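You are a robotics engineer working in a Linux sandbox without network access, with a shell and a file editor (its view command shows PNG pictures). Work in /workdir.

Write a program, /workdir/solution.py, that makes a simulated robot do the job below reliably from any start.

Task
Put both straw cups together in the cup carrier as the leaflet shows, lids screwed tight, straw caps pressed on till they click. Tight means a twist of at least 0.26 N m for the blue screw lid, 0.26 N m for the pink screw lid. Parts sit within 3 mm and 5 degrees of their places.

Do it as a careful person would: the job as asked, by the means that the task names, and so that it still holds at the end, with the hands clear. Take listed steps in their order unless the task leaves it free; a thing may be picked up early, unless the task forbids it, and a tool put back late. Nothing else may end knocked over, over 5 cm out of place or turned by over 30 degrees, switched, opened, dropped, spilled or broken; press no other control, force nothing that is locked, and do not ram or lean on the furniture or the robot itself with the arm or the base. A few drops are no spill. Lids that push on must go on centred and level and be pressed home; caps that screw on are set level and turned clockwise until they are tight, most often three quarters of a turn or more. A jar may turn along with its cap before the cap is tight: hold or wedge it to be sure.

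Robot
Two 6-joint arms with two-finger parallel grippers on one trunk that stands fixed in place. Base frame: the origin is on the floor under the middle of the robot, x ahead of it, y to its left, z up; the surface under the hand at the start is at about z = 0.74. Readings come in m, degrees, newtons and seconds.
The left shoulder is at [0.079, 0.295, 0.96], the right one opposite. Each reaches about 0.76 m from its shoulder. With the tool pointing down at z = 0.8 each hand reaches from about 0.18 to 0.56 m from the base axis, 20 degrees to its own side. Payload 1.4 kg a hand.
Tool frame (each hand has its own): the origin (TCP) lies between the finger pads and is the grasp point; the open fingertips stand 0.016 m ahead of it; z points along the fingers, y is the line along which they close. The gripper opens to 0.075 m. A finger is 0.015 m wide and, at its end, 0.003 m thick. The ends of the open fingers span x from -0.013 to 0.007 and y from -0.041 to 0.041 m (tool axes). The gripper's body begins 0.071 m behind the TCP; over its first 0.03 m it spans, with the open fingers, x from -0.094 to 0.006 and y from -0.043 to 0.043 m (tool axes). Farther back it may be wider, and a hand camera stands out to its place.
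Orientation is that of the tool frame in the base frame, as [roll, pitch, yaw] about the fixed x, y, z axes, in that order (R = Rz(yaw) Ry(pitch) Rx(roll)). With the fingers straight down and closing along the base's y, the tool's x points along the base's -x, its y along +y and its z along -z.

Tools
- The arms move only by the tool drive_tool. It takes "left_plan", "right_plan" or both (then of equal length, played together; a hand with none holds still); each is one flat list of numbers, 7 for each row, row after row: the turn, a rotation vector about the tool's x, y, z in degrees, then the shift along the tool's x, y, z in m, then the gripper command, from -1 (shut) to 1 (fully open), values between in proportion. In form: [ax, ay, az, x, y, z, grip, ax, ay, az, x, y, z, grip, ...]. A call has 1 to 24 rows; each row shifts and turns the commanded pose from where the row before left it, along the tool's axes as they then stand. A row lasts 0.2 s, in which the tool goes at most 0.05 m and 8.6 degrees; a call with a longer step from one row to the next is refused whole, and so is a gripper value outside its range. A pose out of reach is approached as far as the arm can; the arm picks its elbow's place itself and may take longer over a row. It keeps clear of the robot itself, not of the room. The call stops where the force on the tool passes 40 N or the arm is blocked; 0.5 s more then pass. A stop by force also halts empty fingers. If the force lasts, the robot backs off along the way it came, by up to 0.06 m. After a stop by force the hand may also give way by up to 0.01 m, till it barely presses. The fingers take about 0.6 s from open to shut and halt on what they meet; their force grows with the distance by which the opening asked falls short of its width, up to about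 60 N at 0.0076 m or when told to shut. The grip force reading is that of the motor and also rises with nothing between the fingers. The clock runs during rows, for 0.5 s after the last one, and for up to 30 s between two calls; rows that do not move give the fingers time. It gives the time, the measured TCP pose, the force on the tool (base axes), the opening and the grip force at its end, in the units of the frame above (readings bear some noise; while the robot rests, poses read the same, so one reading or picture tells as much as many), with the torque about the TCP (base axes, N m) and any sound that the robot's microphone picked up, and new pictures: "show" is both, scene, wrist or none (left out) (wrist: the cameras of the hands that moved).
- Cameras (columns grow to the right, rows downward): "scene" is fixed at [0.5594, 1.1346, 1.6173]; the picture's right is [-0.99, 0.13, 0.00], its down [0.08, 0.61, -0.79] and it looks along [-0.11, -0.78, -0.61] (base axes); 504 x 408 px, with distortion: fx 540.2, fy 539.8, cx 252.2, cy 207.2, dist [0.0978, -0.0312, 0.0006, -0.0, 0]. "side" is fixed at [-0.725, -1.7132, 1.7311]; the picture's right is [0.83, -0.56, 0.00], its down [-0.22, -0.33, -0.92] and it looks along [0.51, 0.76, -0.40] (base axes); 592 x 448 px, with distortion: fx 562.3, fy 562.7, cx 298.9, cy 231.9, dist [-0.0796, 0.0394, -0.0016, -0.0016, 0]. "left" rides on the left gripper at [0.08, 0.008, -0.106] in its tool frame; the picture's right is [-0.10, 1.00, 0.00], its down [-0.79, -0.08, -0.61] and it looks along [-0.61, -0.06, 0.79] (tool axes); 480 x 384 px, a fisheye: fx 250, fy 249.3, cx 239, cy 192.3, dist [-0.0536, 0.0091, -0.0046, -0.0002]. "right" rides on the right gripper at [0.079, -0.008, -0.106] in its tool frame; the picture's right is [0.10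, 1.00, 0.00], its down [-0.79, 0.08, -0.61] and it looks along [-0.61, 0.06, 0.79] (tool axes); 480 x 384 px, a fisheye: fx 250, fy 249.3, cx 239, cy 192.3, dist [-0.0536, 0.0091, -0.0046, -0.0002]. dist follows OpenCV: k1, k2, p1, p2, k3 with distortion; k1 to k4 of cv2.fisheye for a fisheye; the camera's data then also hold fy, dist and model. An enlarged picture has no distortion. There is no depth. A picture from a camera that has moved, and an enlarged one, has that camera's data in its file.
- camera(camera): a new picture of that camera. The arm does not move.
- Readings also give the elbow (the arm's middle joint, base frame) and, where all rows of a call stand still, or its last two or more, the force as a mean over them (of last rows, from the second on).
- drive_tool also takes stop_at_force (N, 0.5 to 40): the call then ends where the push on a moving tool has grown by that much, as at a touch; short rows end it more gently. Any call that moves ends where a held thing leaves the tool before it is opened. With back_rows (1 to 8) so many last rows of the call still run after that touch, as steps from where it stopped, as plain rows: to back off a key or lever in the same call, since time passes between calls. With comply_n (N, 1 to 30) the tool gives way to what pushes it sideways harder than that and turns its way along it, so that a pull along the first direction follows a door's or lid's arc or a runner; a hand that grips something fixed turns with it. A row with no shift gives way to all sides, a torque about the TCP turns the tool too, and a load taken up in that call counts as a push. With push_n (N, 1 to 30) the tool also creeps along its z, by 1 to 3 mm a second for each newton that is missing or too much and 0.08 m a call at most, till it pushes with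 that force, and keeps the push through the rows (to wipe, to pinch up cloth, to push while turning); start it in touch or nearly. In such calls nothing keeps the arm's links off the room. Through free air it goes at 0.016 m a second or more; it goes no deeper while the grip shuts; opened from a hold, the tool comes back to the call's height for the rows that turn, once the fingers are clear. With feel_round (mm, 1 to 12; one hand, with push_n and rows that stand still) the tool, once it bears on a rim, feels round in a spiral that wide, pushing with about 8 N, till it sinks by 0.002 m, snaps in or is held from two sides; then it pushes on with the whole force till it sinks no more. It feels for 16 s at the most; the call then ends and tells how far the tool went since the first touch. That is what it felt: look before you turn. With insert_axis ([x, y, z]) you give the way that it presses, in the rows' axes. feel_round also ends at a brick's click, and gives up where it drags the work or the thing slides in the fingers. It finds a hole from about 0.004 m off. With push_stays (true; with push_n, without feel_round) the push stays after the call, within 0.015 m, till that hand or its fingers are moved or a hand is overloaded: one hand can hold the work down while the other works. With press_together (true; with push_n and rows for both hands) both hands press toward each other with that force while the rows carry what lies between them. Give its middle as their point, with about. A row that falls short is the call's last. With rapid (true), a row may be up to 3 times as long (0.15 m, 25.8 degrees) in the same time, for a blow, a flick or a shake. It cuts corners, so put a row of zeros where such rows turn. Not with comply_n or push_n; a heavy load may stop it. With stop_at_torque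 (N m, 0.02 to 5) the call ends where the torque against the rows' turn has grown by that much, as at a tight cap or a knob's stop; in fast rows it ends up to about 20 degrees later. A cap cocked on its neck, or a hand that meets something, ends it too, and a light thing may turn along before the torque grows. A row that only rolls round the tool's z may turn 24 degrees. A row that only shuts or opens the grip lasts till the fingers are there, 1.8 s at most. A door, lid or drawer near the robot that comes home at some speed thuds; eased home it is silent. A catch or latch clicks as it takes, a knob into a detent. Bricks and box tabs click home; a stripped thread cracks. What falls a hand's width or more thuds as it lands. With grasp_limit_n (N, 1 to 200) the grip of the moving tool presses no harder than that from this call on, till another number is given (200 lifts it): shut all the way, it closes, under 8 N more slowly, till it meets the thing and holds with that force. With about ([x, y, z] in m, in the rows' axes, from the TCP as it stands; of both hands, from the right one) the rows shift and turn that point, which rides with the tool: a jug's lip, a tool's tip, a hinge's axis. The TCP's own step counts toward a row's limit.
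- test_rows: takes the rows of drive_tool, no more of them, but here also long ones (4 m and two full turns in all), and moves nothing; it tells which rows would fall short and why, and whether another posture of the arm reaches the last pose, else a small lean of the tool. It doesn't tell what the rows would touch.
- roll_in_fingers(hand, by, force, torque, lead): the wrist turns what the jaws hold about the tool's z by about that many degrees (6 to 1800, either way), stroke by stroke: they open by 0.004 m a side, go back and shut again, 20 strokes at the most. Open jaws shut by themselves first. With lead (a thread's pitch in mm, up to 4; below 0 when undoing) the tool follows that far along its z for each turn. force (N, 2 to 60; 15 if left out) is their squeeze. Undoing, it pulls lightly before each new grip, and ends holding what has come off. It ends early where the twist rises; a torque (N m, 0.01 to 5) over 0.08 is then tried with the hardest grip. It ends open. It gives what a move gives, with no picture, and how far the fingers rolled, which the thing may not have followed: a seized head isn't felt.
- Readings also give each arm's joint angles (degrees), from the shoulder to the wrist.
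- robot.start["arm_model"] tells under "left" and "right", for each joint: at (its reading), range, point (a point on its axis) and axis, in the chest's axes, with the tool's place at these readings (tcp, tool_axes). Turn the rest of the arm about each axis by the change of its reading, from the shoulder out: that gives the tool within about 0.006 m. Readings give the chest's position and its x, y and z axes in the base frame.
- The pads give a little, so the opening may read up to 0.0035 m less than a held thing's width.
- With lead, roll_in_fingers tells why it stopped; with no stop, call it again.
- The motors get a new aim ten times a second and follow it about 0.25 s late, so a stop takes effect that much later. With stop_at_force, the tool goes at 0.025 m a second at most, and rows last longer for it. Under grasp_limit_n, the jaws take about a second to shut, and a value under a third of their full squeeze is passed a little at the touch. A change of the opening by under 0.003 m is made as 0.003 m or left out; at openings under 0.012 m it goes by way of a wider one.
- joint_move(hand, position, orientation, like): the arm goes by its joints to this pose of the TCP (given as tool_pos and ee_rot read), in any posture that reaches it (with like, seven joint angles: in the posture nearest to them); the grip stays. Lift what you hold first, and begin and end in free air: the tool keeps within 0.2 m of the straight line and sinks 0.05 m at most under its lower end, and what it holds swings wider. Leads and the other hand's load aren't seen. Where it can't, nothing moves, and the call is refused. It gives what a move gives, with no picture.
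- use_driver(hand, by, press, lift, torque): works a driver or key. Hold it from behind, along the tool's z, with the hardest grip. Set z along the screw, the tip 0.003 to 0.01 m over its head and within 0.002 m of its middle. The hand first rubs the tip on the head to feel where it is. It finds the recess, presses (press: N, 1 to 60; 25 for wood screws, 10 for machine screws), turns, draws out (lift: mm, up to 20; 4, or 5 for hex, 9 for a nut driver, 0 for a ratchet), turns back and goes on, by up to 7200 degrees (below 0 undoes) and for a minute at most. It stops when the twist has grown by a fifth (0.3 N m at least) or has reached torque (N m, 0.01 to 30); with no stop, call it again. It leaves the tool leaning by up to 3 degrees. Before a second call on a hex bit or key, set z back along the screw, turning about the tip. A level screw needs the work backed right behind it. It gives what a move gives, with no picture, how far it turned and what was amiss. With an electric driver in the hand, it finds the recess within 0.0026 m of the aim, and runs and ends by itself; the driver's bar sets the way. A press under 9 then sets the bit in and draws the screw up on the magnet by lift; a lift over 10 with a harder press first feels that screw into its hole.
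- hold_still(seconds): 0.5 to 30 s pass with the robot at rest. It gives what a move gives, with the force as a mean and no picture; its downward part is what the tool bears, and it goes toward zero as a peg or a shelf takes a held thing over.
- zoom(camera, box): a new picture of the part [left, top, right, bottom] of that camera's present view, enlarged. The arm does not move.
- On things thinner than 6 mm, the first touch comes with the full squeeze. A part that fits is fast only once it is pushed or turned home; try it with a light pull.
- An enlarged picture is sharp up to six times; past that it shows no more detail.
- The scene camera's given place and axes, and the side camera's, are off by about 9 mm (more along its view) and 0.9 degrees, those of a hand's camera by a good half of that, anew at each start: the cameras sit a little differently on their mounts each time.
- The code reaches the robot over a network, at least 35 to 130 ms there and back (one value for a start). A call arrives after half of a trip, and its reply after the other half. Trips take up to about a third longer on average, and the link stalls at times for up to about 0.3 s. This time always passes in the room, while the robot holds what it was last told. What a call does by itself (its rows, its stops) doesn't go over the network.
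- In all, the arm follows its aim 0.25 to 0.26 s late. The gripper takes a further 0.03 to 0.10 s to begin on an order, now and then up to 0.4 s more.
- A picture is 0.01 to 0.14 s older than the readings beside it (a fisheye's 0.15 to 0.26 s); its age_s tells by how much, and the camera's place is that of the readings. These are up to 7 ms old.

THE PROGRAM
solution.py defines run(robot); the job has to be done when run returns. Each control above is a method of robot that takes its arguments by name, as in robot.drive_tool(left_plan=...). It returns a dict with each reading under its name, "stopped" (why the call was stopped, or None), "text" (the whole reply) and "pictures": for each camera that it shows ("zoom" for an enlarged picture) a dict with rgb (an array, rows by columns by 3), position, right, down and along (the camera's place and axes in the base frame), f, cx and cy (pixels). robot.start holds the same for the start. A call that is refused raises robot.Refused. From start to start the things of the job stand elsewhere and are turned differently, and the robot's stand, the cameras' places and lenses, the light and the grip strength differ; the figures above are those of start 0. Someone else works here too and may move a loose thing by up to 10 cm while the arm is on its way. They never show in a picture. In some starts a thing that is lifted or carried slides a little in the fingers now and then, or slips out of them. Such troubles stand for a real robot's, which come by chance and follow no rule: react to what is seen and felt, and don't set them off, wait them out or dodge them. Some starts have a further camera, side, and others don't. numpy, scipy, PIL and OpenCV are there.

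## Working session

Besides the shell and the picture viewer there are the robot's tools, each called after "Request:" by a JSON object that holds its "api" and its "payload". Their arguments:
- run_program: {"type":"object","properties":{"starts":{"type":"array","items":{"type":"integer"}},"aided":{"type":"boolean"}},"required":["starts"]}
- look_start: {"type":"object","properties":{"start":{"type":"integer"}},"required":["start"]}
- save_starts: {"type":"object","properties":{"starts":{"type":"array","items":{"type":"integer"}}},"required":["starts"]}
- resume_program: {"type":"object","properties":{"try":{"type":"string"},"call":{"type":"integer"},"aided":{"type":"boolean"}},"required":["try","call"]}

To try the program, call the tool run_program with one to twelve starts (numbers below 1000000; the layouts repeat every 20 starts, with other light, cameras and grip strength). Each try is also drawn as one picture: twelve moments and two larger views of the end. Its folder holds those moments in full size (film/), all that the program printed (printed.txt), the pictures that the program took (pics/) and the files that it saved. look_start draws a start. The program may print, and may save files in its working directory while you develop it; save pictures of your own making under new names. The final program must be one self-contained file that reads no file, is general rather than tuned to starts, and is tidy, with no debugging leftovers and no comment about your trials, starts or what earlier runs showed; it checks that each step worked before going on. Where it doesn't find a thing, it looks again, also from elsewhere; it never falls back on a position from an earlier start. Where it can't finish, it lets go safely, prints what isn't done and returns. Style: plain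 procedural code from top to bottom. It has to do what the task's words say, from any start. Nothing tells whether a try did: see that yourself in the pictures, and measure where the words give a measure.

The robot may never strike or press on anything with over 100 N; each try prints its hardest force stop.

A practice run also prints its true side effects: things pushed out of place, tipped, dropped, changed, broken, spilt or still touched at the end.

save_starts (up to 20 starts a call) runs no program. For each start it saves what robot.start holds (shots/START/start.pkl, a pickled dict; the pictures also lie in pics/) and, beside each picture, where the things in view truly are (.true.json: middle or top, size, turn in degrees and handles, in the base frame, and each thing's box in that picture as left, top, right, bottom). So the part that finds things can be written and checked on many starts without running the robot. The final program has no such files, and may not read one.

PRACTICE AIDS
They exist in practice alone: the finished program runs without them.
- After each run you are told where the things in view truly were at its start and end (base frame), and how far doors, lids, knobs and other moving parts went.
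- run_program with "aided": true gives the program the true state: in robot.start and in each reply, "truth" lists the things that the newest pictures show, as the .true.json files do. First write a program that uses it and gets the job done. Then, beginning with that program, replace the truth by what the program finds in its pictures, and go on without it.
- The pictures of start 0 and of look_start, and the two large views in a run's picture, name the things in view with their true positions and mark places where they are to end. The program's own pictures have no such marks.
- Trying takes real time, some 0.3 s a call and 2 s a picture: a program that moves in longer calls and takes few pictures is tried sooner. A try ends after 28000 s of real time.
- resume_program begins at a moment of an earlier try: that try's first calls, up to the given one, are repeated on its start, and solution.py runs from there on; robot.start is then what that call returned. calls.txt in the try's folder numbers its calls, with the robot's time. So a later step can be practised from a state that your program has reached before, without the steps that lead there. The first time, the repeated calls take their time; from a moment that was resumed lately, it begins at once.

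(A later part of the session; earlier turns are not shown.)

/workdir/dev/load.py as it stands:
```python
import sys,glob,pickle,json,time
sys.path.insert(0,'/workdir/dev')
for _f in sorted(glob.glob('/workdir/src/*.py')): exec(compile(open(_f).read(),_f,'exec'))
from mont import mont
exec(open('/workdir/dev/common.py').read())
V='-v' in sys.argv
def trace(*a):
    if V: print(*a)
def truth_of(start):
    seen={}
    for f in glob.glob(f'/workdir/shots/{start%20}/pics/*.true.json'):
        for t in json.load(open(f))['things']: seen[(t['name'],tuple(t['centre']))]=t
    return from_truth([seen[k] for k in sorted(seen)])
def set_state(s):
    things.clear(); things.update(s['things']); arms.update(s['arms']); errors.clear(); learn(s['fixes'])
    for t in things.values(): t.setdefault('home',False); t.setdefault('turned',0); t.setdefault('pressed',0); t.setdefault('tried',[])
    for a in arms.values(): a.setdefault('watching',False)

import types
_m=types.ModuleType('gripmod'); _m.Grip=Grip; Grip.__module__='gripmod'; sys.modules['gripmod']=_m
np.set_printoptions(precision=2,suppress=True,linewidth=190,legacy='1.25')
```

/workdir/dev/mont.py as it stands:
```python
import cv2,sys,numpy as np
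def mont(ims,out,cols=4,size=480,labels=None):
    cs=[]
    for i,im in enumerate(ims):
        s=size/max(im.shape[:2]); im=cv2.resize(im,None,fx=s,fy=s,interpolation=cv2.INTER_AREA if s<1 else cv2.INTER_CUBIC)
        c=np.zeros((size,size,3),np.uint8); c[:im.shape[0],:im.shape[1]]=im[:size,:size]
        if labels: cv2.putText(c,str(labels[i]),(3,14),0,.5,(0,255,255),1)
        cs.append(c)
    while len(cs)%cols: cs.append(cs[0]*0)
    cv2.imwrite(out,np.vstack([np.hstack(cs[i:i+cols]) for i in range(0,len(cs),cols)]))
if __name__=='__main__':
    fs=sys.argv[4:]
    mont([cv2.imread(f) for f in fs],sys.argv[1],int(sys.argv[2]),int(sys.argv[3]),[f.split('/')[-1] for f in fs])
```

```bash
cd /workdir; cat src/f_plan.py src/h_job.py
```

```text
# ---------------------------------------------------------------- choosing grips
# A part is pinched across its axis at some height, a little ahead of the TCP. Tilt is the angle
# between the fingers and that axis, spin the turn about it. A lying cap that can't be reached so
# is pinched askew, and laid down elsewhere.

Grip = namedtuple("Grip", "hand height tilt skew", defaults=[0])

PINCH = 0.009
PINCH_HEIGHT = {"bumper": 0.025, "cup": 0.066, "basket": 0.075, "lid": 0.012, "straw": 0.1262, "cap": 0.015}
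WIDTH = {"bumper": 0.059, "cup": 0.052, "basket": 0.047, "lid": 0.058, "straw": 0.008, "cap": 0.018}
# How high a part's foot sits over that of the part it goes on, and how far above that it meets the opening.
SEAT = {"bumper": 0.005, "cup": 0.004, "basket": 0.0244, "lid": 0.082, "straw": -0.054, "cap": 0.1145}
ENTRY = {"bumper": 0.0116, "cup": 0.028, "basket": 0.0696, "lid": 0.0215, "straw": 0.084, "cap": 0.0155}
HOVER = 0.04
# A cup is held at these heights from its lid's foot, by a hand that comes down from higher up.
HOLD_HEIGHTS = (-0.039, -0.031, -0.023, -0.017)
HOLD_TILTS = (-75, -67, -60, -52, -45, -38)
HOLD_HOVER = 0.075
SHORT_STROKE = 10
TILTS = range(-180, 180, 5)
SKEW_COST = {0: 0, 90: 3, 30: 8, 60: 8, 120: 8, 150: 8}


def seat_of(name):
    """The pose in which a part is to be set on its base."""
    kind, (p, R) = things[name]["kind"], things[BASE[name]]["pose"]
    if kind == "cap":
        return point_on((p, R), SEAT[kind]), R
    if kind == "bumper":
        across = POCKET[0] * (-1 if things[name]["colour"] == "blue" else 1)
        p = p + R @ [across / 1000, POCKET[1] / 1000, 0]
    return p + SEAT[kind] * UP, np.eye(3)


def home_pose(name):
    """The pose of a part that is home: a lid may be high on its thread, and a straw keeps its lean."""
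    p, R = seat_of(name)
    if things[name]["kind"] == "straw":
        R = things[name]["pose"][1]
        p = p + STRAW_PIVOT * (UP - R[:, 2])
    return p + thread_left(name) * UP, R


def mouth_of(name):
    """The pose in which a part meets its opening; for a cap that is on, that in which it rests on an upright straw."""
    if things[name]["on"]:
        return shifted(seat_of(BASE[name]), (SEAT["cap"] + PROUD["cap"]) * UP)
    seat = seat_of(name)
    return point_on(seat, ENTRY[things[name]["kind"]]), seat[1]


def way_out(kind, base):
    """How far a part must be lifted to be clear of what it rests on."""
    return ENTRY[kind] + 0.015 if base not in (None, "stand") else 0.05 if base else 0.03


def axis_frame(R):
    """A round part's orientation with a spin that depends on its axis alone."""
    if R[2, 2] > 0.7:
        return swing(UP, R[:, 2])
    if R[2, 2] < -0.7:
        return swing(-UP, R[:, 2]) @ about("y", 180)
    return about("z", np.degrees(np.arctan2(R[1, 2], R[0, 2]))) @ about("y", angle(R[:, 2], UP))


def grasp_pose(pose, grip, spin):
    """The tool pose for a grip on a part, with the fingertips kept off the table."""
    R = about("z", grip.skew) @ axis_frame(pose[1]) @ about("z", spin) @ about("y", -grip.tilt) @ FINGERS_DOWN
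    p = point_on(pose, grip.height) - PINCH * R[:, 2]
    return p + max(0, TABLE + 0.001 - p[2] - 0.0155 * R[2, 2] + 0.006 * abs(R[2, 0])) * UP, R


def opening(kind, skew=0):
    return min(WIDE_OPEN, WIDTH[kind] + (0.027 if skew else 0.018))


def joint_strain(hand, poses):
    """The joints for some tool poses, and what speaks against them; infinite where they can't be had."""
    joints, room = [], 90
    for pose in poses:
        joints.append(joints_for(hand, pose))
        room = min(room, joint_room(joints[-1]))
        if room < 3:
            return np.inf, joints
    return max(0, 14 - room) ** 2 / 25 + (joints[0][4] / 45) ** 2 + (joints[0][5] / 100) ** 2, joints


def crowding(hand, joints, gap, world, touching):
    free = 1000 * min(clearance(hand, q, gap, world, touching) for q in joints)
    return max(0, 24 - free) ** 2 / 40 if free > 3 else np.inf


def grips_at(name, pose, base, grips):
    """For each of the grips that can hold a part at a pose on a base, and over it: the least cost and its spin.

    Grips like those that the part has had before cost more, so that a new try goes another way.
    """
    kind, touching, best = things[name]["kind"], [name] + stack_under(base), {}
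    others = [thing for other, thing in known().items() if other not in touching]
    worlds = {hand: obstacles(hand, [name]) for hand in HANDS}
    lifts = np.array([0, 1, 0.5]) * max(HOVER, way_out(kind, base))
    watched = point_on(pose, ENTRY[kind] if base else PINCH_HEIGHT[kind])
    for grip in grips:
        hand, options = grip.hand, []
        stale = sum(old._replace(tilt=grip.tilt) == grip and abs(old.tilt - grip.tilt) <= 10 for old in things[name]["tried"])
        for spin in range(-180, 180, 15 if abs(pose[1][2, 2]) > 0.7 else 180):
            tool = grasp_pose(pose, grip, spin)
            if tool[1][2, 2] < 0.4:
                options.append((*joint_strain(hand, [shifted(tool, lift * UP) for lift in lifts]), spin, tool))
        for cost, joints, spin, tool in sorted(options, key=lambda option: option[0]):
            if cost >= best.get(grip, [np.inf])[0]:
                break
            if joints[0][2] < 60:
                cost += max(0, 44 - true_joints(hand, tool)[2]) ** 2 / 12
            eye = compose(shifted(tool, lifts[1] * UP), arms[hand]["mount"])[0]
            cost += crowding(hand, joints, opening(kind, grip.skew), worlds[hand], touching) + stale ** 2 / 2
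            cost += 6 * hidden(watched[None], eye, others)[0] + ((angle(tool[1][:, 2], -UP) - 10) / 35) ** 2
            if cost < best.get(grip, [np.inf])[0]:
                best[grip] = cost, spin
    return best


def best_transfer(here, there):
    """The cost of the cheapest grip that serves at two places, and that grip; infinite if there is none."""
    return min([(here[grip][0] + there[grip][0] + SKEW_COST[grip.skew], grip) for grip in here if grip in there],
               default=(np.inf, None))


def free_spots(name):
    """Roomy places on the table within easy reach, the best first."""
    world = obstacles("left", [name])
    spots = np.array([(x, y) for x in np.arange(0.27, 0.6, 0.025) for y in np.arange(-0.45, 0.46, 0.025)])
    room = np.array([distances(np.array([[*spot, TABLE + 0.01, 0], [*spot, TABLE + 0.09, 0]]), world).min() for spot in spots])
    near = np.linalg.norm(spots - things[name]["pose"][0][:2], axis=1)
    merit = np.minimum(room, 0.11) - 0.15 * np.hypot(spots[:, 0] - 0.38, 0.5 * spots[:, 1]) - 0.05 * near
    chosen = []
    for i in np.argsort(-merit):
        if room[i] > 0.03 + max(WIDTH[things[name]["kind"]], PROFILE[things[name]["kind"]][-1][1] / 1000) / 2:
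            if all(np.linalg.norm(spots[i] - other) > 0.09 for other in chosen):
                chosen.append(spots[i])
    return chosen[:8]


def plan_move(name):
    """The grip and spin with which to pick a part, and where to lay it down first if that grip can't take it home."""
    part = things[name]
    kind, pose = part["kind"], part["pose"]
    height = PINCH_HEIGHT[kind]
    if pose[1][2, 2] < -0.7:
        height = min(height, PROFILE[kind][-1][1] / 1000 - 0.018)
    grips = [Grip(hand, height, tilt) for hand in HANDS for tilt in TILTS]
    here, home = grips_at(name, pose, part["on"], grips), grips_at(name, seat_of(name), BASE[name], grips)
    (cost, grip), relay = best_transfer(here, home), None
    if cost > 12:
        if kind == "cap" and abs(pose[1][2, 2]) < 0.7:
            here.update(grips_at(name, pose, part["on"], [g._replace(skew=skew) for g in grips for skew in SKEW_COST if skew]))
        grips = sorted(here, key=lambda g: here[g][0] + SKEW_COST[g.skew])[:25] + list(home)
        rests = [] if upright(part) else [(heading, 90) for heading in range(0, 360, 30)]
        rests += [(0, 0)] * (kind not in SLENDER)
        for spot in free_spots(name):
            for rest in rests:
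                place = resting(kind, spot, *rest)
                there = grips_at(name, place, None, set(grips))
                first, candidate = best_transfer(here, there)
                total = first + 6 + min(40, best_transfer(there, home)[0])
                if total < cost:
                    cost, grip, relay = total, candidate, place
            if relay and cost < 14 + here[grip][0] + SKEW_COST[grip.skew]:
                break
    if cost == np.inf:
        raise Trouble("no hand can move it")
    trace("plan", name, round(cost, 1), grip, here[grip][1], relay and relay[0])
    return grip, here[grip][1], relay


def stations(name, grips, hover):
    """Where a hand can come down on a lid or its cup: for each grip and spin, the room, the strain and the arm's spheres."""
    hand, found = grips[0].hand, {}
    world, touching = obstacles(hand), [f"{things[name]['colour']} {kind}" for kind in ("bumper", "cup", "basket", "lid")]
    for grip, spin in product(grips, range(0, 360, 10)):
        tool = grasp_pose(things[name]["pose"], grip, spin)
        cost, joints = joint_strain(hand, [shifted(tool, lift * UP) for lift in (0, hover / 2, hover)])
        if cost < np.inf and joint_room(joints[0]) > 4:
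            room = min(clearance(hand, q, WIDE_OPEN, world, touching) for q in joints)
            if room > 0.002:
                shapes = [arm_spheres(hand, q, WIDE_OPEN) for q in joints[::2]]
                found[grip, spin] = room, cost, np.array([np.vstack([body[4:], fingers[::3]]) for body, fingers in shapes])
    return found


def plan_stroke(name):
    """The grip for a long stroke that turns a lid, and its first and last spin."""
    options = []
    for grip in (Grip(hand, PINCH_HEIGHT["lid"], tilt) for hand in HANDS for tilt in range(0, 50, 10)):
        free, length = stations(name, [grip], HOVER), 0
        for spin in range(720, 0, -10):
            room, cost, _ = free.get((grip, spin % 360), (0, 0, None))
            length = length + 10 if room > 0.01 and cost < 5 else 0
            options.append((min(length, 200) - abs(grip.tilt - 10) + length / 100, grip, spin + length - 10, spin))
    _, grip, first, last = max(options)
    if first - last < 30:
        raise Trouble("no hand can turn it")
    return grip, first, last


def plan_tightening(name):
    """The grips and spins for one hand to hold a cup and for the other to give its lid a short stroke, if there is room."""
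    options = []
    for holder in HANDS:
        holds = stations(name, [Grip(holder, *way) for way in product(HOLD_HEIGHTS, HOLD_TILTS)], HOLD_HOVER)
        turns = stations(name, [Grip(other_hand(holder), PINCH_HEIGHT["lid"], tilt) for tilt in range(-45, 70, 10)], HOVER)
        spheres = np.reshape([turn[2] for turn in turns.values()], (-1, 4))
        for hold, (room, cost, own) in holds.items() if turns else ():
            gaps = spacing(spheres, own[0]).reshape(len(turns), -1).min(1)
            rooms = {turn: min(room, gap, turns[turn][0], 0.02) for turn, gap in zip(turns, gaps) if gap > 0.002}
            for grip, spin in rooms:
                least = min(rooms.get((grip, (spin - back) % 360), 0) for back in range(0, SHORT_STROKE + 1, 10))
                strain = cost + turns[grip, spin][1] + abs(grip.tilt - 15) / 15
                options += [(least - strain / 3000, least, *hold, grip, spin)] if least > 0.006 else []
    trace("tightening", max(options, default=None))
    return max(options, default=())[2:]


# ---------------------------------------------------------------- the job

def recover(robot, name):
    """After a trouble, free the fingers unless they carry the part, and take the hands up."""
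    part = things[name]
    if part["held"] and not part["on"]:
        lift_out(robot, name)
        check_hold(robot, name)
        return
    if part["held"]:
        let_go(robot, name, opening(part["kind"]))
    heights = {hand: true_pose(hand)[0][2] - TABLE for hand in HANDS}
    low = sorted((hand for hand in HANDS if heights[hand] < 0.21), key=heights.get)
    for hand in low[::-1]:
        set_gap(robot, hand, max(arms[hand]["gap"], opening(part["kind"])))
        rise(robot, hand, max(0.04, 0.13 - heights[hand]))
        if hand != low[0]:
            park(robot, hand)


def advance(robot, name, stuck):
    """Do the next thing that a part needs. Returns whether it needs nothing more."""
    part = things[name]
    for other in (stack_under(BASE[name]) + stack_under(name))[::-1]:
        if things[other]["lost"] or other == name and not part["held"] and not upright(part):
            find(robot, other)
    if part["held"]:
        (put_aside if stuck else insert)(robot, name)
        return False
    for other, thing in things.items():
        if thing["lost"] and not thing.get("sought") and other != "leaflet":
            thing["sought"] = True
            find(robot, other)
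    part["home"] = settled(name)
    if not part["home"]:
        grip, spin, relay = plan_move(name)
        pick(robot, name, grip, spin)
        heard.clear()
        if relay:
            set_down(robot, name, [relay])
        else:
            insert(robot, name)
    elif part["kind"] == "lid" and part["turned"] < FREE_TURNING:
        screw(robot, name)
    elif part["kind"] == "lid" and not part.get("tight"):
        plan, neighbour = plan_tightening(name), f"{COLOURS[1 - COLOURS.index(part['colour'])]} cup"
        if plan:
            tighten(robot, name, *plan)
        elif not things[neighbour]["home"] or not persist(robot, neighbour, clear_away):
            raise Trouble("there is no room for both hands")
    elif part["kind"] == "cap" and (not snapped() or angle(part["pose"][1][:, 2], UP) > 1 + part["pressed"]):
        click(robot, name)
    else:
        return True
    return False


def clear_away(robot, name, stuck):
    """Do the next thing to stand a cup aside, with what is in it. Returns whether it stands aside."""
    cup = things[name]
    cup["home"] = False
    if cup["held"]:
        put_aside(robot, name)
    elif cup["lost"]:
        find(robot, name)
    elif cup["on"] and not stuck:
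        pick(robot, name, *plan_move(name)[:2])
    return not cup["on"] and not cup["held"]


def persist(robot, name, step):
    """Repeat a step with a part till it is done, starting afresh after each trouble. Returns whether that worked."""
    troubles = 0
    for _ in range(14):
        try:
            if troubles:
                recover(robot, name)
            done, troubles = step(robot, name, troubles >= 3), 0
            trace("STATE", name, done)
            if done:
                return True
        except (Trouble, robot.Refused, np.linalg.LinAlgError) as trouble:
            print(f"{name}: {trouble}")
            troubles += 1
    with suppress(Trouble, robot.Refused):
        recover(robot, name)
        if things[name]["held"]:
            put_aside(robot, name)
    with suppress(Trouble, robot.Refused):
        if things[name]["held"]:
            things[name]["lost"] = True
            let_go(robot, name, WIDE_OPEN)
    return False


def run(robot):
    for hand in HANDS:
        q = joints_read(robot.start, hand)
        arms[hand] = dict(q=q, aim=q + SAG, lag=np.zeros(6), travel=np.zeros(6), gap=WIDE_OPEN, grip=1.0,
                          mount=nominal_mount(hand), watching=False)
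    parts, done = [f"{colour} {kind}" for kind in PROFILE for colour in COLOURS], []
    try:
        survey(robot)
        trace("STATE", "surveyed")
        for name in parts:
            if BASE[name] in ["carrier", *done] and persist(robot, name, advance):
                done.append(name)
            done = [other for other in done if things[other]["home"] or persist(robot, other, advance)]
        for hand in HANDS:
            park(robot, hand)
    except (Trouble, robot.Refused) as trouble:
        print(trouble)
    undone = [name for name in parts if name not in done]
    print("Not done: " + ", ".join(undone) if undone else "Both cups are together.")
```

```bash
cd /workdir; cat src/g_skills.py
```

```text
# ---------------------------------------------------------------- picking and setting

BUMPER_SQUEEZED = 0.051
GRIP_FORCE = {"cup": 30, "basket": 25, "lid": 40, "straw": 35, "cap": 30}
TOLERANCE = {"bumper": 0.001, "cup": 0.001, "basket": 0.0013, "lid": 0.0008, "straw": 0.0006, "cap": 0.0006}
# How far over its seat a part may come to rest before it is let go or fastened.
PROUD = {"bumper": 0, "cup": 0, "basket": 0.004, "lid": 0.0055, "straw": 0, "cap": 0.001}
# The depths at which a part is looked at as it goes in.
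STAGES = {"bumper": (0.006,), "cup": (0.006, 0.016), "basket": (0.006, 0.016), "lid": (0.006,),
          "straw": (0.006, 0.016, 0.074), "cap": (0.006,)}
# Where to aim, in millimetres across and along the jaws, as one try follows another.
AIMS = [(0, 0), (0, 0), (1, 0), (-1, 0), (0, 1), (0, -1), (2, 0), (-2, 0)]


def pinch_point(tool):
    return tool[0] + PINCH * tool[1][:, 2]


def close_up(name, point):
    return point, WIDTH[things[name]["kind"]] / 2 + 0.018


def reach(robot, hand, goal):
    """Move to a pose through free air, and again while the readings say that it was missed."""
    for within in (0.0016, 0.0016, 0.0018, 0.0022, 0.0026, 0.003):
        if np.linalg.norm(pinch_point(true_pose(hand)) - pinch_point(goal)) < within:
            return
        move(robot, hand, goal)
    if np.linalg.norm(pinch_point(true_pose(hand)) - pinch_point(goal)) > 0.008:
        raise Trouble(f"the {hand} hand does not get there")


def expect(robot, name, hand, *spots):
    """Look at a part that stands somewhere. It has to show, unless it lies behind something."""
    part, seen = things[name], look(robot, hand, *spots)
    eye = compose(true_pose(hand), arms[hand]["mount"])[0]
    others = [thing for other, thing in known().items() if other != name]
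    behind = not part["on"] and hidden(edges_of(part, eye)[0], eye, others).mean() > 0.5
    if part["lost"] or name not in seen and not behind:
        part["lost"] = True
        raise Trouble("it is not where it was")


def holding(hand, kind):
    return kind == "bumper" or arms[hand]["gap"] > WIDTH[kind] - 0.0055


def pinch(robot, name, grip, force):
    """Shut the fingers on a part, which then rides with the hand."""
    part, hand = things[name], grip.hand
    if part["kind"] == "bumper":
        set_gap(robot, hand, BUMPER_SQUEEZED)
    else:
        shut(robot, hand, force)
    if not holding(hand, part["kind"]):
        part["lost"] = True
        raise Trouble("the fingers missed it")
    p, R = compose(inverse(true_pose(hand)), part["pose"])
    part.update(held=hand, grip=grip, in_hand=(p - point_on((p, R), grip.height) * [0, 1, 0], R), pivot=grip.height, loose=3)


def let_go(robot, name, gap):
    part = things[name]
    hand = part["held"]
    part.update(held=None, pivot=0, doubt=freedom(part, 2, 8))
    jostled(name)
    set_gap(robot, hand, gap)


def approach(robot, name, grip, spin, hover=HOVER):
    """Bring the open fingers round a part. The other hand makes room, unless it holds something."""
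    hand = grip.hand

    def over(height):
        return shifted(grasp_pose(things[name]["pose"], grip, spin), height * UP)

    if arms[other_hand(hand)]["grip"] > -1:
        park(robot, other_hand(hand))
    arms[hand]["grip"] = 2 * opening(things[name]["kind"], grip.skew) / WIDE_OPEN - 1
    travel(robot, hand, over(hover))
    expect(robot, name, hand, (pinch_point(over(0)), 0.05))
    if np.linalg.norm((true_pose(hand)[0] - over(0)[0])[:2]) > 0.004:
        move(robot, hand, over(hover - 0.008))
    move(robot, hand, over(0.002))
    expect(robot, name, hand)
    reach(robot, hand, over(0))


def check_hold(robot, name, *spots):
    """Look at a held part and make sure that it is still there. Returns the names of the things seen."""
    part = things[name]
    hand, kind = part["held"], part["kind"]
    if kind == "straw" and part["loose"] > 0.5:
        spots += ((point_on(held_pose(name), 0.11), 0.025),)
    seen = look(robot, hand, *spots) if holding(hand, kind) else []
    if name not in seen and part["loose"] < 1 and holding(hand, kind):
        part["loose"] = 3
        seen = look(robot, hand, *spots)
    if not holding(hand, kind) or kind == "bumper" and name not in seen:
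        part.update(pose=resting(kind, pinch_point(true_pose(hand))), lost=True)
        let_go(robot, name, opening(kind))
        raise Trouble("it has slipped out of the fingers")
    return seen


def held_pose(name):
    return compose(true_pose(things[name]["held"]), things[name]["in_hand"])


def pick(robot, name, grip, spin):
    """Grip a part and lift it clear."""
    part = things[name]
    part["tried"].append(grip)
    approach(robot, name, grip, spin)
    pinch(robot, name, grip, GRIP_FORCE.get(part["kind"]))
    jostled(name)
    lift = way_out(part["kind"], part["on"]) * (part["pose"][1][:, 2] if part["on"] == BASE[name] else UP)
    part.update(on=None, turned=0)
    move(robot, grip.hand, shifted(true_pose(grip.hand), lift), 0.07)
    check_hold(robot, name, close_up(name, held_pose(name)[0]))


def tool_for(name, pose, like):
    """The tool pose, turned much like another, that puts a held part at a pose."""
    p, R = things[name]["in_hand"]
    turned = swing(like[1] @ R[:, 2], pose[1][:, 2]) @ like[1]
    return pose[0] - turned @ p, turned


def withdraw(robot, name):
    """Let go of a part, take the fingers up and see how it has come to rest."""
    part = things[name]
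    hand, height = part["held"], PINCH_HEIGHT[part["kind"]]
    let_go(robot, name, max(arms[hand]["gap"], WIDTH[part["kind"]]) + 0.014)
    rise(robot, hand, 0.035)
    if part["on"]:
        part.update(pivot=height, doubt=doubt_of([2, 2, 0], [2, 2, 2]))
    expect(robot, name, hand, close_up(name, point_on(part["pose"], height)))


def set_down(robot, name, places):
    """Leave a held part on the table, at the first of some poses that the hand can reach."""
    part = things[name]
    hand, grip = part["held"], part["grip"]
    for pose in places:
        for _, spin in grips_at(name, pose, None, [grip]).values():
            travel(robot, hand, shifted(grasp_pose(pose, grip, spin), 0.025 * UP))
            check_hold(robot, name)
            follow(robot, {hand: line(hand, shifted(grasp_pose(pose, grip, spin), -0.001 * UP))}, 0.04)
            part["pose"] = pose
            withdraw(robot, name)
            return
    raise Trouble("there is no place to set it down")


def put_aside(robot, name):
    """Leave a held part at any free place, standing if it can stand."""
    kind, spots = things[name]["kind"], free_spots(name)
    rests = [(heading, 90) for heading in range(0, 360, 30)]
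    rests.insert(len(rests) * (kind == "straw"), (0, 0))
    set_down(robot, name, (resting(kind, spot, *rest) for rest in rests for spot in spots))


def landing(name, aim):
    """Where a held part's foot lands beside a point if the shoulder alone lowers it, and its height over it.

    Also how a degree of each joint changes these three, and the foot's shift for each metre of height.
    """
    hand, foot = things[name]["held"], held_pose(name)[0]
    points, axes, _ = chain(hand, joints_for(hand, true_pose(hand)))
    moves = np.radians(np.cross(axes, foot - points))
    arc = moves[1] / moves[1, 2]
    along_arc = np.eye(3) - np.outer(arc * [1, 1, 0], UP)
    return along_arc @ (foot - aim), moves @ along_arc.T, arc


def nudge(robot, hand, offset, effects):
    """Cancel a small offset with the one or two joints that can do so most exactly."""
    options = []
    for joints in [*combinations((0, 2, 3, 4, 5), 1), *combinations((0, 2, 3, 4, 5), 2)]:
        turns, lever = np.zeros(6), effects[list(joints), :2]
        turns[list(joints)] = np.linalg.solve(lever @ lever.T + 0.0004 ** 2 * np.eye(len(joints)), -lever @ offset[:2])
        after = offset + turns @ effects
        slop = (turns != 0) * np.where(turns * arms[hand]["lag"] > 0, 0.04, 0.1) * np.linalg.norm(effects[:, :2], axis=1)
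        spoilt = np.r_[after[:2], slop, 0.0003 * turns, max(0, abs(after[2] - 0.0045) - 0.002)]
        options.append((spoilt @ spoilt, turns))
    turns = min(options, key=lambda option: option[0])[1]
    trace("   nudge", 1000 * offset, turns)
    turn_joints(robot, hand, turns)
    arms[hand]["aim"] = arms[hand]["q"] + arms[hand]["lag"] + SAG


def watch_mouth(robot, name):
    """Look at a held part and at the opening that it is to enter. Returns the pose in which it meets that."""
    seen = check_hold(robot, name, close_up(name, mouth_of(name)[0]))
    if lost(BASE[name]) or not set(seen) & set(stack_under(BASE[name])):
        things["carrier"]["lost"] = True
        raise Trouble("its place is not where it was")
    return mouth_of(name)


def align(robot, name, like, bias=0):
    """Bring a held part just over its opening, looking at both until they line up."""
    hand, kind = things[name]["held"], things[name]["kind"]
    for _ in range(5):
        aim, R = shifted(watch_mouth(robot, name), bias)
        offset, _, arc = landing(name, aim)
        miss, lean = np.hypot(*offset[:2]), angle(held_pose(name)[1][:, 2], R[:, 2])
        trace("align", name, 1000 * offset, round(lean, 1), "in hand", 1000 * point_on(things[name]["in_hand"], things[name]["pivot"]))
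        if miss > 0.045:
            raise Trouble("its place has moved")
        if miss > 0.004 or lean > 2.5 or not 0.001 < offset[2] < 0.008:
            over = tool_for(name, (aim + 0.0045 * arc, R), like)
            if (miss > 0.005 or lean > 4) and not things[name]["on"]:
                move(robot, hand, shifted(over, 0.007 * UP))
            move(robot, hand, over, 0.05)
        elif miss < TOLERANCE[kind]:
            return
        for _ in range(3):
            offset, effects, _ = landing(name, aim)
            if np.hypot(*offset[:2]) < 0.6 * TOLERANCE[kind]:
                break
            nudge(robot, hand, offset, effects)


def sink(robot, name, depth):
    """Lower a lined-up part by the shoulder alone, to so deep in its opening."""
    for most in (0.016, 0.004):
        offset, effects, _ = landing(name, mouth_of(name)[0])
        if depth + offset[2] > 0.0015:
            turn_joints(robot, things[name]["held"], np.eye(6)[1] * -min(depth + offset[2], most) / effects[1, 2])


def enter(robot, name, like):
    """Lower a lined-up part into its opening and on to its seat. Returns whether it got there."""
    part = things[name]
    hand, kind = part["held"], part["kind"]
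    for depth in STAGES[kind]:
        if depth == STAGES[kind][0]:
            sink(robot, name, depth)
        else:
            follow(robot, {hand: line(hand, tool_for(name, shifted(mouth_of(name), -depth * UP), like))}, 0.05)
        part["loose"] = 0.7
        jostled(BASE[name], 0.7)
        miss = -watch_mouth(robot, name)[0] + held_pose(name)[0]
        trace("entering", name, 1000 * miss, arms[hand]["force"])
        if miss[2] > -max(0.0015, depth - 0.008) or np.hypot(*miss[:2]) > 0.005 + 0.08 * max(0, depth - 0.016):
            return False
    for slack in (0.003, 0.006):
        follow(robot, {hand: line(hand, tool_for(name, shifted(seat_of(name), -0.001 * UP), like))}, 0.06)
        trace("down", name, 1000 * (held_pose(name)[0] - seat_of(name)[0]), arms[hand]["force"])
        if (held_pose(name)[0] - seat_of(name)[0])[2] < PROUD[kind] + slack:
            return True
    return False


def lift_out(robot, name):
    """Take a held part up till it is clear of its opening."""
    part = things[name]
    above = held_pose(name)[0] - seat_of(name)[0]
    lift = way_out(part["kind"], BASE[name]) - above[2] if np.hypot(*above[:2]) < 0.05 else 0
    rise(robot, part["held"], max(lift, 0.012))
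    part["loose"] = 3
    jostled(BASE[name])


def insert(robot, name):
    """Carry a held part to its opening, put it in and let go."""
    part, seat = things[name], seat_of(name)
    axis = part["in_hand"][1][:, 2]
    grip = part["grip"]._replace(tilt=np.degrees(np.arctan2(-axis[0], -axis[2])))
    ways = {} if grip.skew else grips_at(name, seat, BASE[name], [grip])
    if not ways:
        raise Trouble("this grip does not reach its place")
    like = grasp_pose(seat, grip, ways[grip][1])
    travel(robot, part["held"], tool_for(name, shifted(seat, way_out(part["kind"], BASE[name]) * UP), like))
    if part["kind"] in SLENDER:
        stand_by(robot, name)
    part["loose"] = 3
    jaws = unit(like[1][:, 1] * [1, 1, 0])
    for across, along in AIMS:
        align(robot, name, like, (across * np.cross(UP, jaws) + along * jaws) / 1000)
        if enter(robot, name, like):
            part.update(pose=shifted(seat_of(name), thread_left(name) * UP), on=BASE[name])
            withdraw(robot, name)
            return
        lift_out(robot, name)
    raise Trouble("it does not go in")


def settled(name):
    """Whether a part rests on its seat. If so, the map takes the part's height and axis from that."""
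    part, seat = things[name], seat_of(name)
    kind = part["kind"]
    height = STRAW_PIVOT if kind == "straw" else PINCH_HEIGHT[kind]
    miss, lean = point_on(part["pose"], height) - point_on(seat, height), angle(part["pose"][1][:, 2], seat[1][:, 2])
    if part["on"] == BASE[name]:  # dev
        trace("settled?", name, 1000 * miss, round(lean, 1), round(angle(part["pose"][1][:, 2], UP), 1))
    astray = np.hypot(*miss[:2]) > (0.008 if kind == "lid" else 0.004)
    amiss = astray or abs(miss[2] - PROUD[kind] / 2) > PROUD[kind] / 2 + 0.004 or lean > (8 if kind in SLENDER else 5)
    if part["on"] != BASE[name] or amiss and not part["turned"]:
        return False
    part.update(pose=shifted(home_pose(name), miss * [1, 1, 0]), pivot=0, doubt=freedom(part, 1))
    return True


# ---------------------------------------------------------------- fastening
# A lid is run down its thread with one hand; once it is snug, the cup turns along. Then the other
# hand holds the cup. The twist that is read holds the wrist's friction too, so twice the least is asked.

TIGHT = 0.26
THREAD_TURN = 455
THREAD_HEIGHT = 0.0045
FREE_TURNING = 560


def thread_left(name):
    """How far a lid has yet to sink on its thread."""
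    part = things[name]
    return (part["kind"] == "lid") * THREAD_HEIGHT * max(0, 1 - part.get("turned", 0) / THREAD_TURN)


def arc(name, grip, first, last):
    """The path along which a grip turns round a lid."""
    spins = np.linspace(first, last, 2 + int(abs(last - first) / 3))
    return {grip.hand: [joints_for(grip.hand, grasp_pose(things[name]["pose"], grip, spin)) for spin in spins]}


def regrip(robot, name, grip, spin, first):
    """Let go of a lid and take the fingers back to where a stroke begins."""
    let_go(robot, name, WIDE_OPEN)
    move_freely(robot, arc(name, grip, spin, first))
    expect(robot, name, grip.hand)
    reach(robot, grip.hand, grasp_pose(things[name]["pose"], grip, first))


def screw(robot, name):
    """Turn a lid clockwise in long strokes, pressing the cup down so that it stays."""
    lid = things[name]
    grip, first, last = plan_stroke(name)
    trace("screw", grip, first, last)
    approach(robot, name, grip, first)
    while True:
        pinch(robot, name, grip, 60)
        last = max(last, first - 20 - FREE_TURNING + lid["turned"])
        follow(robot, arc(name, grip, first, last), force=14)
        trace("   turned", arms[grip.hand]["force"], arms[grip.hand]["torque"])
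        lid["turned"] += first - last
        lid["pose"] = np.r_[lid["pose"][0][:2], seat_of(name)[0][2] + thread_left(name)], np.eye(3)
        unload(robot, grip.hand)
        trace("stroke", lid["turned"], lid["pose"][0])
        if lid["turned"] >= FREE_TURNING:
            break
        regrip(robot, name, grip, last, first)
    withdraw(robot, name)


def wring(robot, poses, twist):
    """Command the holding and the turning hand to their poses, each set ahead by its side of a twist."""
    aims = {}
    for (hand, pose), side in zip(poses.items(), (-1, 1)):
        q = true_joints(hand, pose)
        aims[hand] = np.linspace(arms[hand]["aim"], q + SAG + deflection(hand, q, 0, side * twist), 3)[1:]
        arms[hand]["lag"] = np.zeros(6)
    send(robot, aims)


def tighten(robot, name, hold, side, grip, first):
    """Hold a cup with one hand and turn its lid with the other, step by step, until it is tight."""
    lid, holder, hand = things[name], hold.hand, grip.hand
    approach(robot, name, hold, side, HOLD_HOVER)
    shut(robot, holder, 35)
    jostled(name)
    if not holding(holder, "cup"):
        raise Trouble("the fingers missed its cup")
    approach(robot, name, grip, first)
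    for _ in range(15):
        pinch(robot, name, grip, 60)
        fixed, (p, R), axis, twist = true_pose(holder), true_pose(hand), lid["pose"][0], 0
        for turn in range(3, SHORT_STROKE + 4, 2):
            wring(robot, {holder: fixed, hand: (axis + about("z", -turn) @ (p - axis), about("z", -turn) @ R)}, twist)
            twist = max(0, arms[hand]["torque"][2])
            trace("   wring", turn, arms[hand]["force"], arms[hand]["torque"], arms[holder]["force"], arms[holder]["torque"], arms[hand]["gap"], arms[holder]["gap"], 1000 * (true_pose(holder)[0] - fixed[0]), 1000 * (true_pose(hand)[0] - p))
            if twist > 2 * TIGHT:
                lid["tight"] = True
                break
        wring(robot, {holder: fixed, hand: true_pose(hand)}, 0)
        trace("stroke", turn, twist)
        if lid.get("tight"):
            break
        regrip(robot, name, grip, first - turn, first)
    withdraw(robot, name)
    park(robot, hand)
    set_gap(robot, holder, WIDE_OPEN)
    rise(robot, holder, HOLD_HOVER)


def click(robot, name):
    """Take a cap anew from above, set its straw upright and press, ever harder, until the cap is heard to snap on."""
    cap = things[name]
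    ways = grips_at(name, cap["pose"], cap["on"], [Grip(hand, 0.013, tilt) for hand in HANDS for tilt in range(-20, 60, 5)])
    if not ways:
        raise Trouble("no hand can press it")
    grip = min(ways, key=lambda grip: ways[grip][0] + abs(grip.tilt - 5) / 5)
    hand = grip.hand
    trace("click", grip, ways[grip])
    approach(robot, name, grip, ways[grip][1])
    pinch(robot, name, grip, 50)
    stand_by(robot, name)
    align(robot, name, true_pose(hand))
    sink(robot, name, 0.0005)
    things[BASE[name]]["pose"] = seat_of(BASE[name])
    cap["pose"], pose = seat_of(name), true_pose(hand)
    for force in (12, 20, 28, 34, 39):
        press(robot, hand, force, pose)
        trace("   press", force, arms[hand]["force"])
        if snapped() or arms[hand]["force"][2] > 34:
            break
    unload(robot, hand, pose)
    cap["pressed"] += 1
    withdraw(robot, name)


def snapped():
    return any("snap" in sound or "click" in sound for sound in heard)
```

```bash
cd /workdir; cat dev/hook.py; cat dev/t59.py; cat /tmp/ed.py; cat dev/final.sh; cat dev/mk.sh
```

```text
import pickle,time,re,os
np.set_printoptions(precision=2,suppress=True,linewidth=170,legacy='1.25')
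DEV=dict(n=0,t=0,log=[],truth=[],t0=time.time(),limit=1700,troubles=0,most=9)
import sys,types
_m=types.ModuleType('gripmod'); _m.Grip=Grip; Grip.__module__='gripmod'; sys.modules['gripmod']=_m
def light_state():
    return dict(things=things,arms=arms,fixes=errors.get('fixes'),heard=heard,n=DEV['n'])
def trace(*a):
    print(f"[{DEV['n']} {DEV['t']:.0f}s]",*a)
    if a[0]=='STATE':
        pickle.dump(light_state(),open(f'state_{DEV["n"]}.pkl','wb'))
        if a[1] in BASE: truth(a[1])
    if a[0] in('align','entering','stroke'): truth(*(stack_under(BASE[a[1]])[:2][::-1]+[a[1]] if a[1] in BASE else [f'{c} {k}' for c in COLOURS for k in('lid','cup')]))
def load_state(path):
    s=pickle.load(open(path,'rb')); things.update(s['things']); arms.update(s['arms']); heard[:]=s['heard']; DEV['n']=s['n']
    errors.clear(); learn(s['fixes'])
    for t in things.values(): t.setdefault('turned',0); t.setdefault('home',False); t.setdefault('pressed',0); t.setdefault('tried',[])
    for a in arms.values(): a.setdefault('watching',False)
def truth(*names):
    names=['basket' if 'basket' in n else n.replace(' lid',' screw lid').replace(' cap',' straw cap') for n in names]
    out=[f"{t['name']} {t['centre'][:2]} z{t['foot_top_z'][0]} yaw {t['yaw']:.0f} t{t['tilt']}" for n in names for t in DEV['truth'] if t['name'].endswith(n)]
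    if out: print('        truth',' | '.join(out))
class Spy:
    def __init__(s,robot): s.r=robot; s.start=robot.start; s.Refused=robot.Refused
    def __getattr__(s,name):
        def call(**kw):
            if DEV['t']>DEV['limit'] or DEV['troubles']>DEV['most']: raise RuntimeError('dev limit')
            r=getattr(s.r,name)(**kw); DEV['n']+=1; DEV['t']=r.get('time_s',DEV['t'])
            if r.get('truth') and name=='camera': DEV['truth']=r['truth']
            extra=[l for l in r['text'].split('\n') if not re.match(r'(time_s|left|right|chest|[\d.]+ times)',l) and l.strip()]
            if extra and name not in('camera','zoom'): trace('   TEXT',' | '.join(extra)[:300])
            DEV['log'].append((DEV['n'],name,{k:v for k,v in r.items() if k not in('pictures','truth','text')},{h:arms[h]['aim'].copy() for h in arms}))
            return r
        return call
_take_in,_fit=take_in,fit
def fit(views,doubt,items,*a):
    DEV['items']=items; return _fit(views,doubt,items,*a)
def take_in(views):
    pickle.dump((light_state(),views,DEV['truth']),open(f'view_{DEV["n"]:03d}.pkl','wb'))
    seen=_take_in(views); m=[n for n,t in things.items() if t['lost']]
    for k,view in enumerate(views):
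        d=twist_between(view['expected'],view['tool'])
        trace('  look',view['hand'][0],'innov',np.r_[np.degrees(d[:3]),1000*d[3:]].round(1),' '.join(f"{i['name'].replace('blue ','b').replace('pink ','p')}:{i['shown'][k]}/{i['fitting'][k]/i['shown'][k]:.1f}" for i in DEV['items'] if len(i['shown'])>k and i['shown'][k]>=10),'LOST %s'%m if m else '')
    return seen
def guarded(f):
    def run(robot):
        robot=Spy(robot)
        try: f(robot)
        finally:
            pickle.dump(DEV['log'],open('log.pkl','wb')); trace('real',round(time.time()-DEV['t0']))
    return run
def go_on(robot,path,first):
    load_state(path); names=[f'{c} {k}' for k in PROFILE for c in COLOURS]
    for name in names[names.index(first[0]):names.index(first[-1])+1]:
        if 'bumper' in name or things[BASE[name]].get('home'): persist(robot,name,advance)
        for other in names[:names.index(name)]:
            if not things[other]['home']: persist(robot,other,advance)
_recover=recover
def recover(robot,name):
    DEV['troubles']+=1; return _recover(robot,name)
def resumed(robot,paths,first):
    pic=list(robot.start['pictures'].values())[-1]
    def far(path):
        s=pickle.load(open(path,'rb'))
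        return min(np.linalg.norm(compose(tool_at(h,s['arms'][h]['q']),nominal_mount(h))[0]-pic['position']) for h in HANDS)
    path=min(paths,key=far); print('from',path,round(far(path),4)); go_on(robot,path,first)
exec(open('/workdir/dev/load.py').read())
for f in sorted(glob.glob('/workdir/runs/0[12][0-9]*/log.pkl')):
    if len(sys.argv)>1 and not any(a in f for a in sys.argv[1:]): continue
    L=pickle.load(open(f,'rb')); low=[]
    for n,name,r,aims in L:
        if name!='drive_tool': continue
        S={h:arm_spheres(h,joints_read(r,h),r[h+'_finger_gap']) for h in HANDS}
        a,b=np.vstack(S['left']),np.vstack(S['right']); D=cdist(a[:,:3],b[:,:3])-a[:,3:]-b[:,3]; i,j=np.unravel_index(D.argmin(),D.shape)
        short=[(k[:5],v[:75]) for k,v in r.items() if 'reach' in k]
        if short: print(f.split('/')[-2],n,round(D.min()*1000),i,j,short)
        elif D.min()<0.045: low.append((round(D.min()*1000),n,int(i),int(j)))
    if low: print('   closest without',f.split('/')[-2],sorted(low)[:1],sorted({(i,j):(d,i,j) for d,n,i,j in sorted(low)[::-1]}.values())[:6])
def sub(path, old, new):
    path='/workdir/'+path
    s=open(path).read(); assert s.count(old)==1,(path,old,s.count(old)); open(path,'w').write(s.replace(old,new))
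#!/bin/bash
cd /workdir; python3 - <<'P'
import glob,re
s=''.join(open(f).read() for f in sorted(glob.glob('src/*.py')))
s=re.sub(r'\n *if [^\n]*:\n *trace\([^\n]*(?=\n {4}\S)','',s) if False else s
s=''.join(l for l in s.splitlines(True) if not l.lstrip().startswith('trace(') and not l.rstrip().endswith('# dev'))
open('solution.py','w').write(s.rstrip('\n')+'\n')
P
python3 -m py_compile solution.py; python3 -m pyflakes solution.py 2>/dev/null; wc solution.py
#!/bin/bash
# dev build: mk.sh [experiment]
cd /workdir; cat src/*.py dev/hook.py $1 > solution.py; echo "run = guarded(run)" >> solution.py; python3 -m py_compile solution.py
```

```bash
cd /workdir; cat dev/mock.py; cat dev/load.py; cat dev/mockall.sh; ls dev
```

```text
exec(open('/workdir/dev/load.py').read())
s=int(sys.argv[1]); r=pickle.load(open(f'/workdir/shots/{s}/start.pkl','rb'))
d=pickle.load(open(glob.glob(f'/workdir/runs/01[567]_start{s+20}/survey.pkl')[0],'rb'))
T=from_truth(sorted(d['truth'],key=lambda t:-t['centre'][1]))
for k,v in truth_of(s).items(): T.setdefault(k,v)
rng=np.random.default_rng(0); FAIL=float(sys.argv[2]) if len(sys.argv)>2 and sys.argv[2][0]!='-' else 0
class R:
    class Refused(Exception): pass
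    start=r; t=0; n=0; pics=0
    def __init__(s):
        s.q={h:joints_read(r,h) for h in HANDS}; s.cmd={h:tool_at(h,s.q[h]+SAG) for h in HANDS}; s.gap={h:.075 for h in HANDS}
    def drive_tool(s,**k):
        out=dict(stopped=None,text='')
        for h in HANDS:
            rows=np.reshape(k.get(h+'_plan',[]),(-1,7)); F=0
            for row in rows:
                assert np.linalg.norm(row[:3])<=8.6 and np.linalg.norm(row[3:6])<=.05 and len(rows)<=24
                s.cmd[h]=compose(s.cmd[h],(row[3:6],rot(np.radians(row[:3])))); a=joints_for(h,s.cmd[h])-SAG
                s.q[h]=np.clip(s.q[h],a-FRICTION*1.1,a+FRICTION*1.1)
                s.gap[h]=(row[6]+1)/2*.075 if row[6]>-1 else WIDTH[CUR[0].split()[1]]-.001-.006*(tool_at(h,s.q[h])[0][2]<.825 and 'lid' in CUR[0] and things[CUR[0]]['on'] is not None)
            if len(rows): s.t+=.2*len(rows)+.5
            p,Rm=tool_at(h,s.q[h]); tq=.55 if rng.random()<.12 else .05
            out.update({h+'_tool_pos':p,h+'_ee_rot':Rotation.from_matrix(Rm).as_euler('xyz',degrees=True),h+'_finger_gap':s.gap[h],h+'_ft_force':[0,0,30],h+'_torque':[0,0,tq]})
        if 'cap' in CUR[0] and things[CUR[0]]['held'] and things[CUR[0]]['on']: out['heard']='snap'
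        if things and rng.random()<FAIL: out['stopped']='mock stop'
        s.n+=1; return out
CUR=['blue bumper']; _as=persist
def persist(robot,name,step):
    was=CUR[0]; CUR[0]=name; ok=_as(robot,name,step); CUR[0]=was; print(name,ok,f'{robot.t:.0f}s',robot.n,robot.pics); return ok
def survey(robot):
    things.update(T)
    for t in T.values(): t.update(turned=0,home=False)
def look(robot,hand,*spots):
    robot.pics+=1+len(spots)
    for t in things.values():
        t['lost']=False
        if t['held']: t['pose']=compose(true_pose(hand),t['in_hand'])
    for n,t in known().items():
        if t['home'] and t['kind']=='basket': t['pose']=home_pose(n)
    return [n for n in things if rng.random()>=FAIL]
def find(robot,name): things[name]["lost"]=False
def trace(*a):
    if V or a[0]=='stand by': print('     ',*a)
_route=route
def route(hand,goal):
    try: return _route(hand,goal)
    except Trouble:
        if '-r' not in sys.argv: raise
        start,end,gap=joints_for(hand,true_pose(hand)),joints_for(hand,goal),arms[hand]['gap']; world=obstacles(hand,parked=False)
        print('ROUTE',hand,CUR,start.round(),end.round(),'other',arms[other_hand(hand)]['q'].round(),arms[other_hand(hand)]['watching'])
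        for a,b in((0,0),(.08,.08),(.19,.19),(0,.13)):
            path=dense([start,raised(hand,start,a),raised(hand,end,b),end])
            out=[]
            for q in path[::2]:
                body,fing=arm_spheres(hand,q,gap); own=np.vstack([body,fing]); d=distances(own,world)
                s=spacing(own,np.vstack(world['arm']))
                out.append(f"{1000*d.min():.0f}{world['names'][d.argmin()][:1]}{world['names'][d.argmin()][5:7]}/{1000*s.min():.0f}({s.argmin()})")
            print(a,b,' '.join(out))
        sys.exit()
run(R())
import sys,glob,pickle,json,time
sys.path.insert(0,'/workdir/dev')
for _f in sorted(glob.glob('/workdir/src/*.py')): exec(compile(open(_f).read(),_f,'exec'))
from mont import mont
exec(open('/workdir/dev/common.py').read())
V='-v' in sys.argv
def trace(*a):
    if V: print(*a)
def truth_of(start):
    seen={}
    for f in glob.glob(f'/workdir/shots/{start%20}/pics/*.true.json'):
        for t in json.load(open(f))['things']: seen[(t['name'],tuple(t['centre']))]=t
    return from_truth([seen[k] for k in sorted(seen)])
def set_state(s):
    things.clear(); things.update(s['things']); arms.update(s['arms']); errors.clear(); learn(s['fixes'])
    for t in things.values(): t.setdefault('home',False); t.setdefault('turned',0); t.setdefault('pressed',0); t.setdefault('tried',[])
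    for a in arms.values(): a.setdefault('watching',False)

import types
_m=types.ModuleType('gripmod'); _m.Grip=Grip; Grip.__module__='gripmod'; sys.modules['gripmod']=_m
np.set_printoptions(precision=2,suppress=True,linewidth=190,legacy='1.25')
#!/bin/bash
cd /workdir; export OMP_NUM_THREADS=1 OPENBLAS_NUM_THREADS=1
one(){ echo "L$1 $(python3 dev/mock.py $1 2>&1 | grep -v " True " | sed 's/ *stand by//' | uniq | tr '\n' ' ' | cut -c1-330)"; }
export -f one; echo ${@:-$(seq 0 19)} | tr ' ' '\n' | xargs -P2 -I{} bash -c 'one {}'
ba.pkl
brief.sh
cam.py
common.py
e1.py
e10.py
e11.py
e12.py
e13.py
e14.py
e2.py
e3.py
e4.py
e5.py
e6.py
e7.py
e8.py
e9.py
final.sh
fit0.py
hook.py
kin.py
load.py
log.sh
mk.sh
mock.py
mockall.sh
mont.py
src_old_0900
stops.pkl
sumb.py
t1.py
t10.py
t11.py
t12.py
t13.py
t14.py
t15.py
t16.py
t17.py
t18.py
t19.py
t2.py
t20.py
t21.py
t22.py
t23.py
t24.py
t25.py
t26.py
t27.py
t28.py
t29.py
t3.py
t30.py
t31.py
t32.py
t33.py
t34.py
t35.py
t36.py
t37.py
t38.py
t39.py
t4.py
t40.py
t41.py
t42.py
t43.py
t44.py
t45.py
t46.py
t47.py
t48.py
t49.py
t5.py
t50.py
t51.py
t52.py
t53.py
t54.py
t55.py
t56.py
t57.py
t58.py
t59.py
t6.py
t7.py
t8.py
t9.py
x.py
```

```bash
cd /workdir; export OMP_NUM_THREADS=1 OPENBLAS_NUM_THREADS=1; cp -r src src_v6; python3 dev/t59.py 2>&1 | cut -c1-260; python3 - <<'P'
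import pickle,sys,types
exec(open('/workdir/dev/load.py').read())
L=pickle.load(open('/workdir/runs/025_start65/log.pkl','rb'))
for n,name,r,aims in L:
    if 644<=n<=653: print(n,name,{k:v for k,v in r.items() if 'reach' in k or k=='stopped'}, r.get('time_s'))
P
sed -n 640,655p runs/025_start65/calls.txt | cut -c1-300
```

```text
   closest without 020_start45 [(8, 456, 88, 24)] [(8, 88, 24), (10, 84, 24), (11, 80, 24), (18, 73, 57), (22, 77, 57), (28, 24, 84)]
   closest without 021_start42 [(12, 382, 72, 24)] [(12, 72, 24), (12, 76, 24), (13, 52, 24), (19, 57, 85), (20, 88, 24), (23, 9, 24)]
   closest without 021_start53 [(8, 358, 24, 9)] [(8, 24, 9), (12, 88, 24), (13, 76, 24), (15, 9, 24), (16, 80, 24), (17, 24, 80)]
   closest without 022_start53 [(20, 793, 64, 11)] [(20, 64, 11), (23, 60, 11), (35, 8, 28), (35, 8, 40), (36, 8, 32), (36, 60, 15)]
   closest without 023_start63 [(10, 329, 37, 25)] [(10, 37, 25), (10, 45, 25), (11, 69, 57), (14, 49, 25), (14, 73, 57), (15, 73, 58)]
   closest without 023_start67 [(14, 411, 9, 24)] [(14, 9, 24), (17, 24, 9), (26, 84, 24), (27, 24, 84)]
   closest without 024_start51 [(17, 427, 60, 73)] [(17, 60, 73), (19, 9, 24), (20, 58, 69), (25, 45, 26), (27, 45, 27), (29, 49, 28)]
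024_start52 688 50 12 28 [('right', "row 11 (row 11: the arm would meet the robot's body; short by 0.008 m and 3")]
   closest without 024_start52 [(16, 393, 58, 77)] [(16, 57, 73), (16, 58, 77), (18, 41, 25), (18, 59, 77), (19, 45, 26), (19, 57, 77)]
   closest without 025_start54 [(7, 442, 57, 77)] [(7, 57, 77), (8, 57, 73), (10, 24, 9), (21, 84, 24), (26, 24, 80), (29, 32, 15)]
025_start65 645 35 28 15 [('right', 'row 2 (row 2: the arm would meet the other arm; short by 0.006 m and 1.0 de')]
025_start65 646 35 28 15 [('right', 'row 1 (row 1: the arm would meet the other arm; short by 0.004 m and 0.0 de')]
025_start65 647 35 28 15 [('right', 'row 1 (row 1: the arm would meet the other arm; short by 0.008 m and 1.0 de')]
025_start65 648 35 28 15 [('right', 'row 1 (row 1: the arm would meet the other arm; short by 0.006 m and 1.0 de')]
025_start65 649 35 28 15 [('right', 'row 1 (row 1: the arm would meet the other arm; short by 0.006 m and 1.0 de')]
025_start65 650 35 28 15 [('right', 'row 1 (row 1: the arm would meet the other arm; short by 0.004 m and 1.0 de')]
025_start65 651 35 28 15 [('right', 'row 1 (row 1: the arm would meet the other arm; short by 0.004 m and 1.0 de')]
   closest without 025_start65 [(6, 392, 76, 24)] [(6, 76, 24), (6, 88, 24), (9, 84, 24), (19, 11, 11), (19, 37, 25), (21, 73, 57)]
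644 zoom {'stopped': None} None
645 drive_tool {'stopped': None, 'right hand out of reach, approached as far as the arm can': 'row 2 (row 2: the arm would meet the other arm; short by 0.006 m and 1.0 degrees)'} 760.1
646 drive_tool {'stopped': None, 'right hand out of reach, approached as far as the arm can': 'row 1 (row 1: the arm would meet the other arm; short by 0.004 m and 0.0 degrees)'} 760.9
647 drive_tool {'stopped': None, 'right hand out of reach, approached as far as the arm can': 'row 1 (row 1: the arm would meet the other arm; short by 0.008 m and 1.0 degrees)'} 761.8
648 drive_tool {'stopped': None, 'right hand out of reach, approached as far as the arm can': 'row 1 (row 1: the arm would meet the other arm; short by 0.006 m and 1.0 degrees)'} 762.6
649 drive_tool {'stopped': None, 'right hand out of reach, approached as far as the arm can': 'row 1 (row 1: the arm would meet the other arm; short by 0.006 m and 1.0 degrees)'} 763.5
650 drive_tool {'stopped': None, 'right hand out of reach, approached as far as the arm can': 'row 1 (row 1: the arm would meet the other arm; short by 0.004 m and 1.0 degrees)'} 764.3
651 drive_tool {'stopped': None, 'right hand out of reach, approached as far as the arm can': 'row 1 (row 1: the arm would meet the other arm; short by 0.004 m and 1.0 degrees)'} 765.1
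652 drive_tool {'stopped': None} 766.5
653 drive_tool {'stopped': None} 768.1
640 758.2 s drive_tool
641 758.3 s camera
642 758.4 s zoom
643 758.5 s camera
644 758.6 s zoom
645 760.1 s drive_tool
646 760.9 s drive_tool
647 761.8 s drive_tool
648 762.6 s drive_tool
649 763.5 s drive_tool
650 764.3 s drive_tool
651 765.1 s drive_tool
652 766.5 s drive_tool
653 768.1 s drive_tool
654 770.1 s drive_tool
655 770.2 s camera
```

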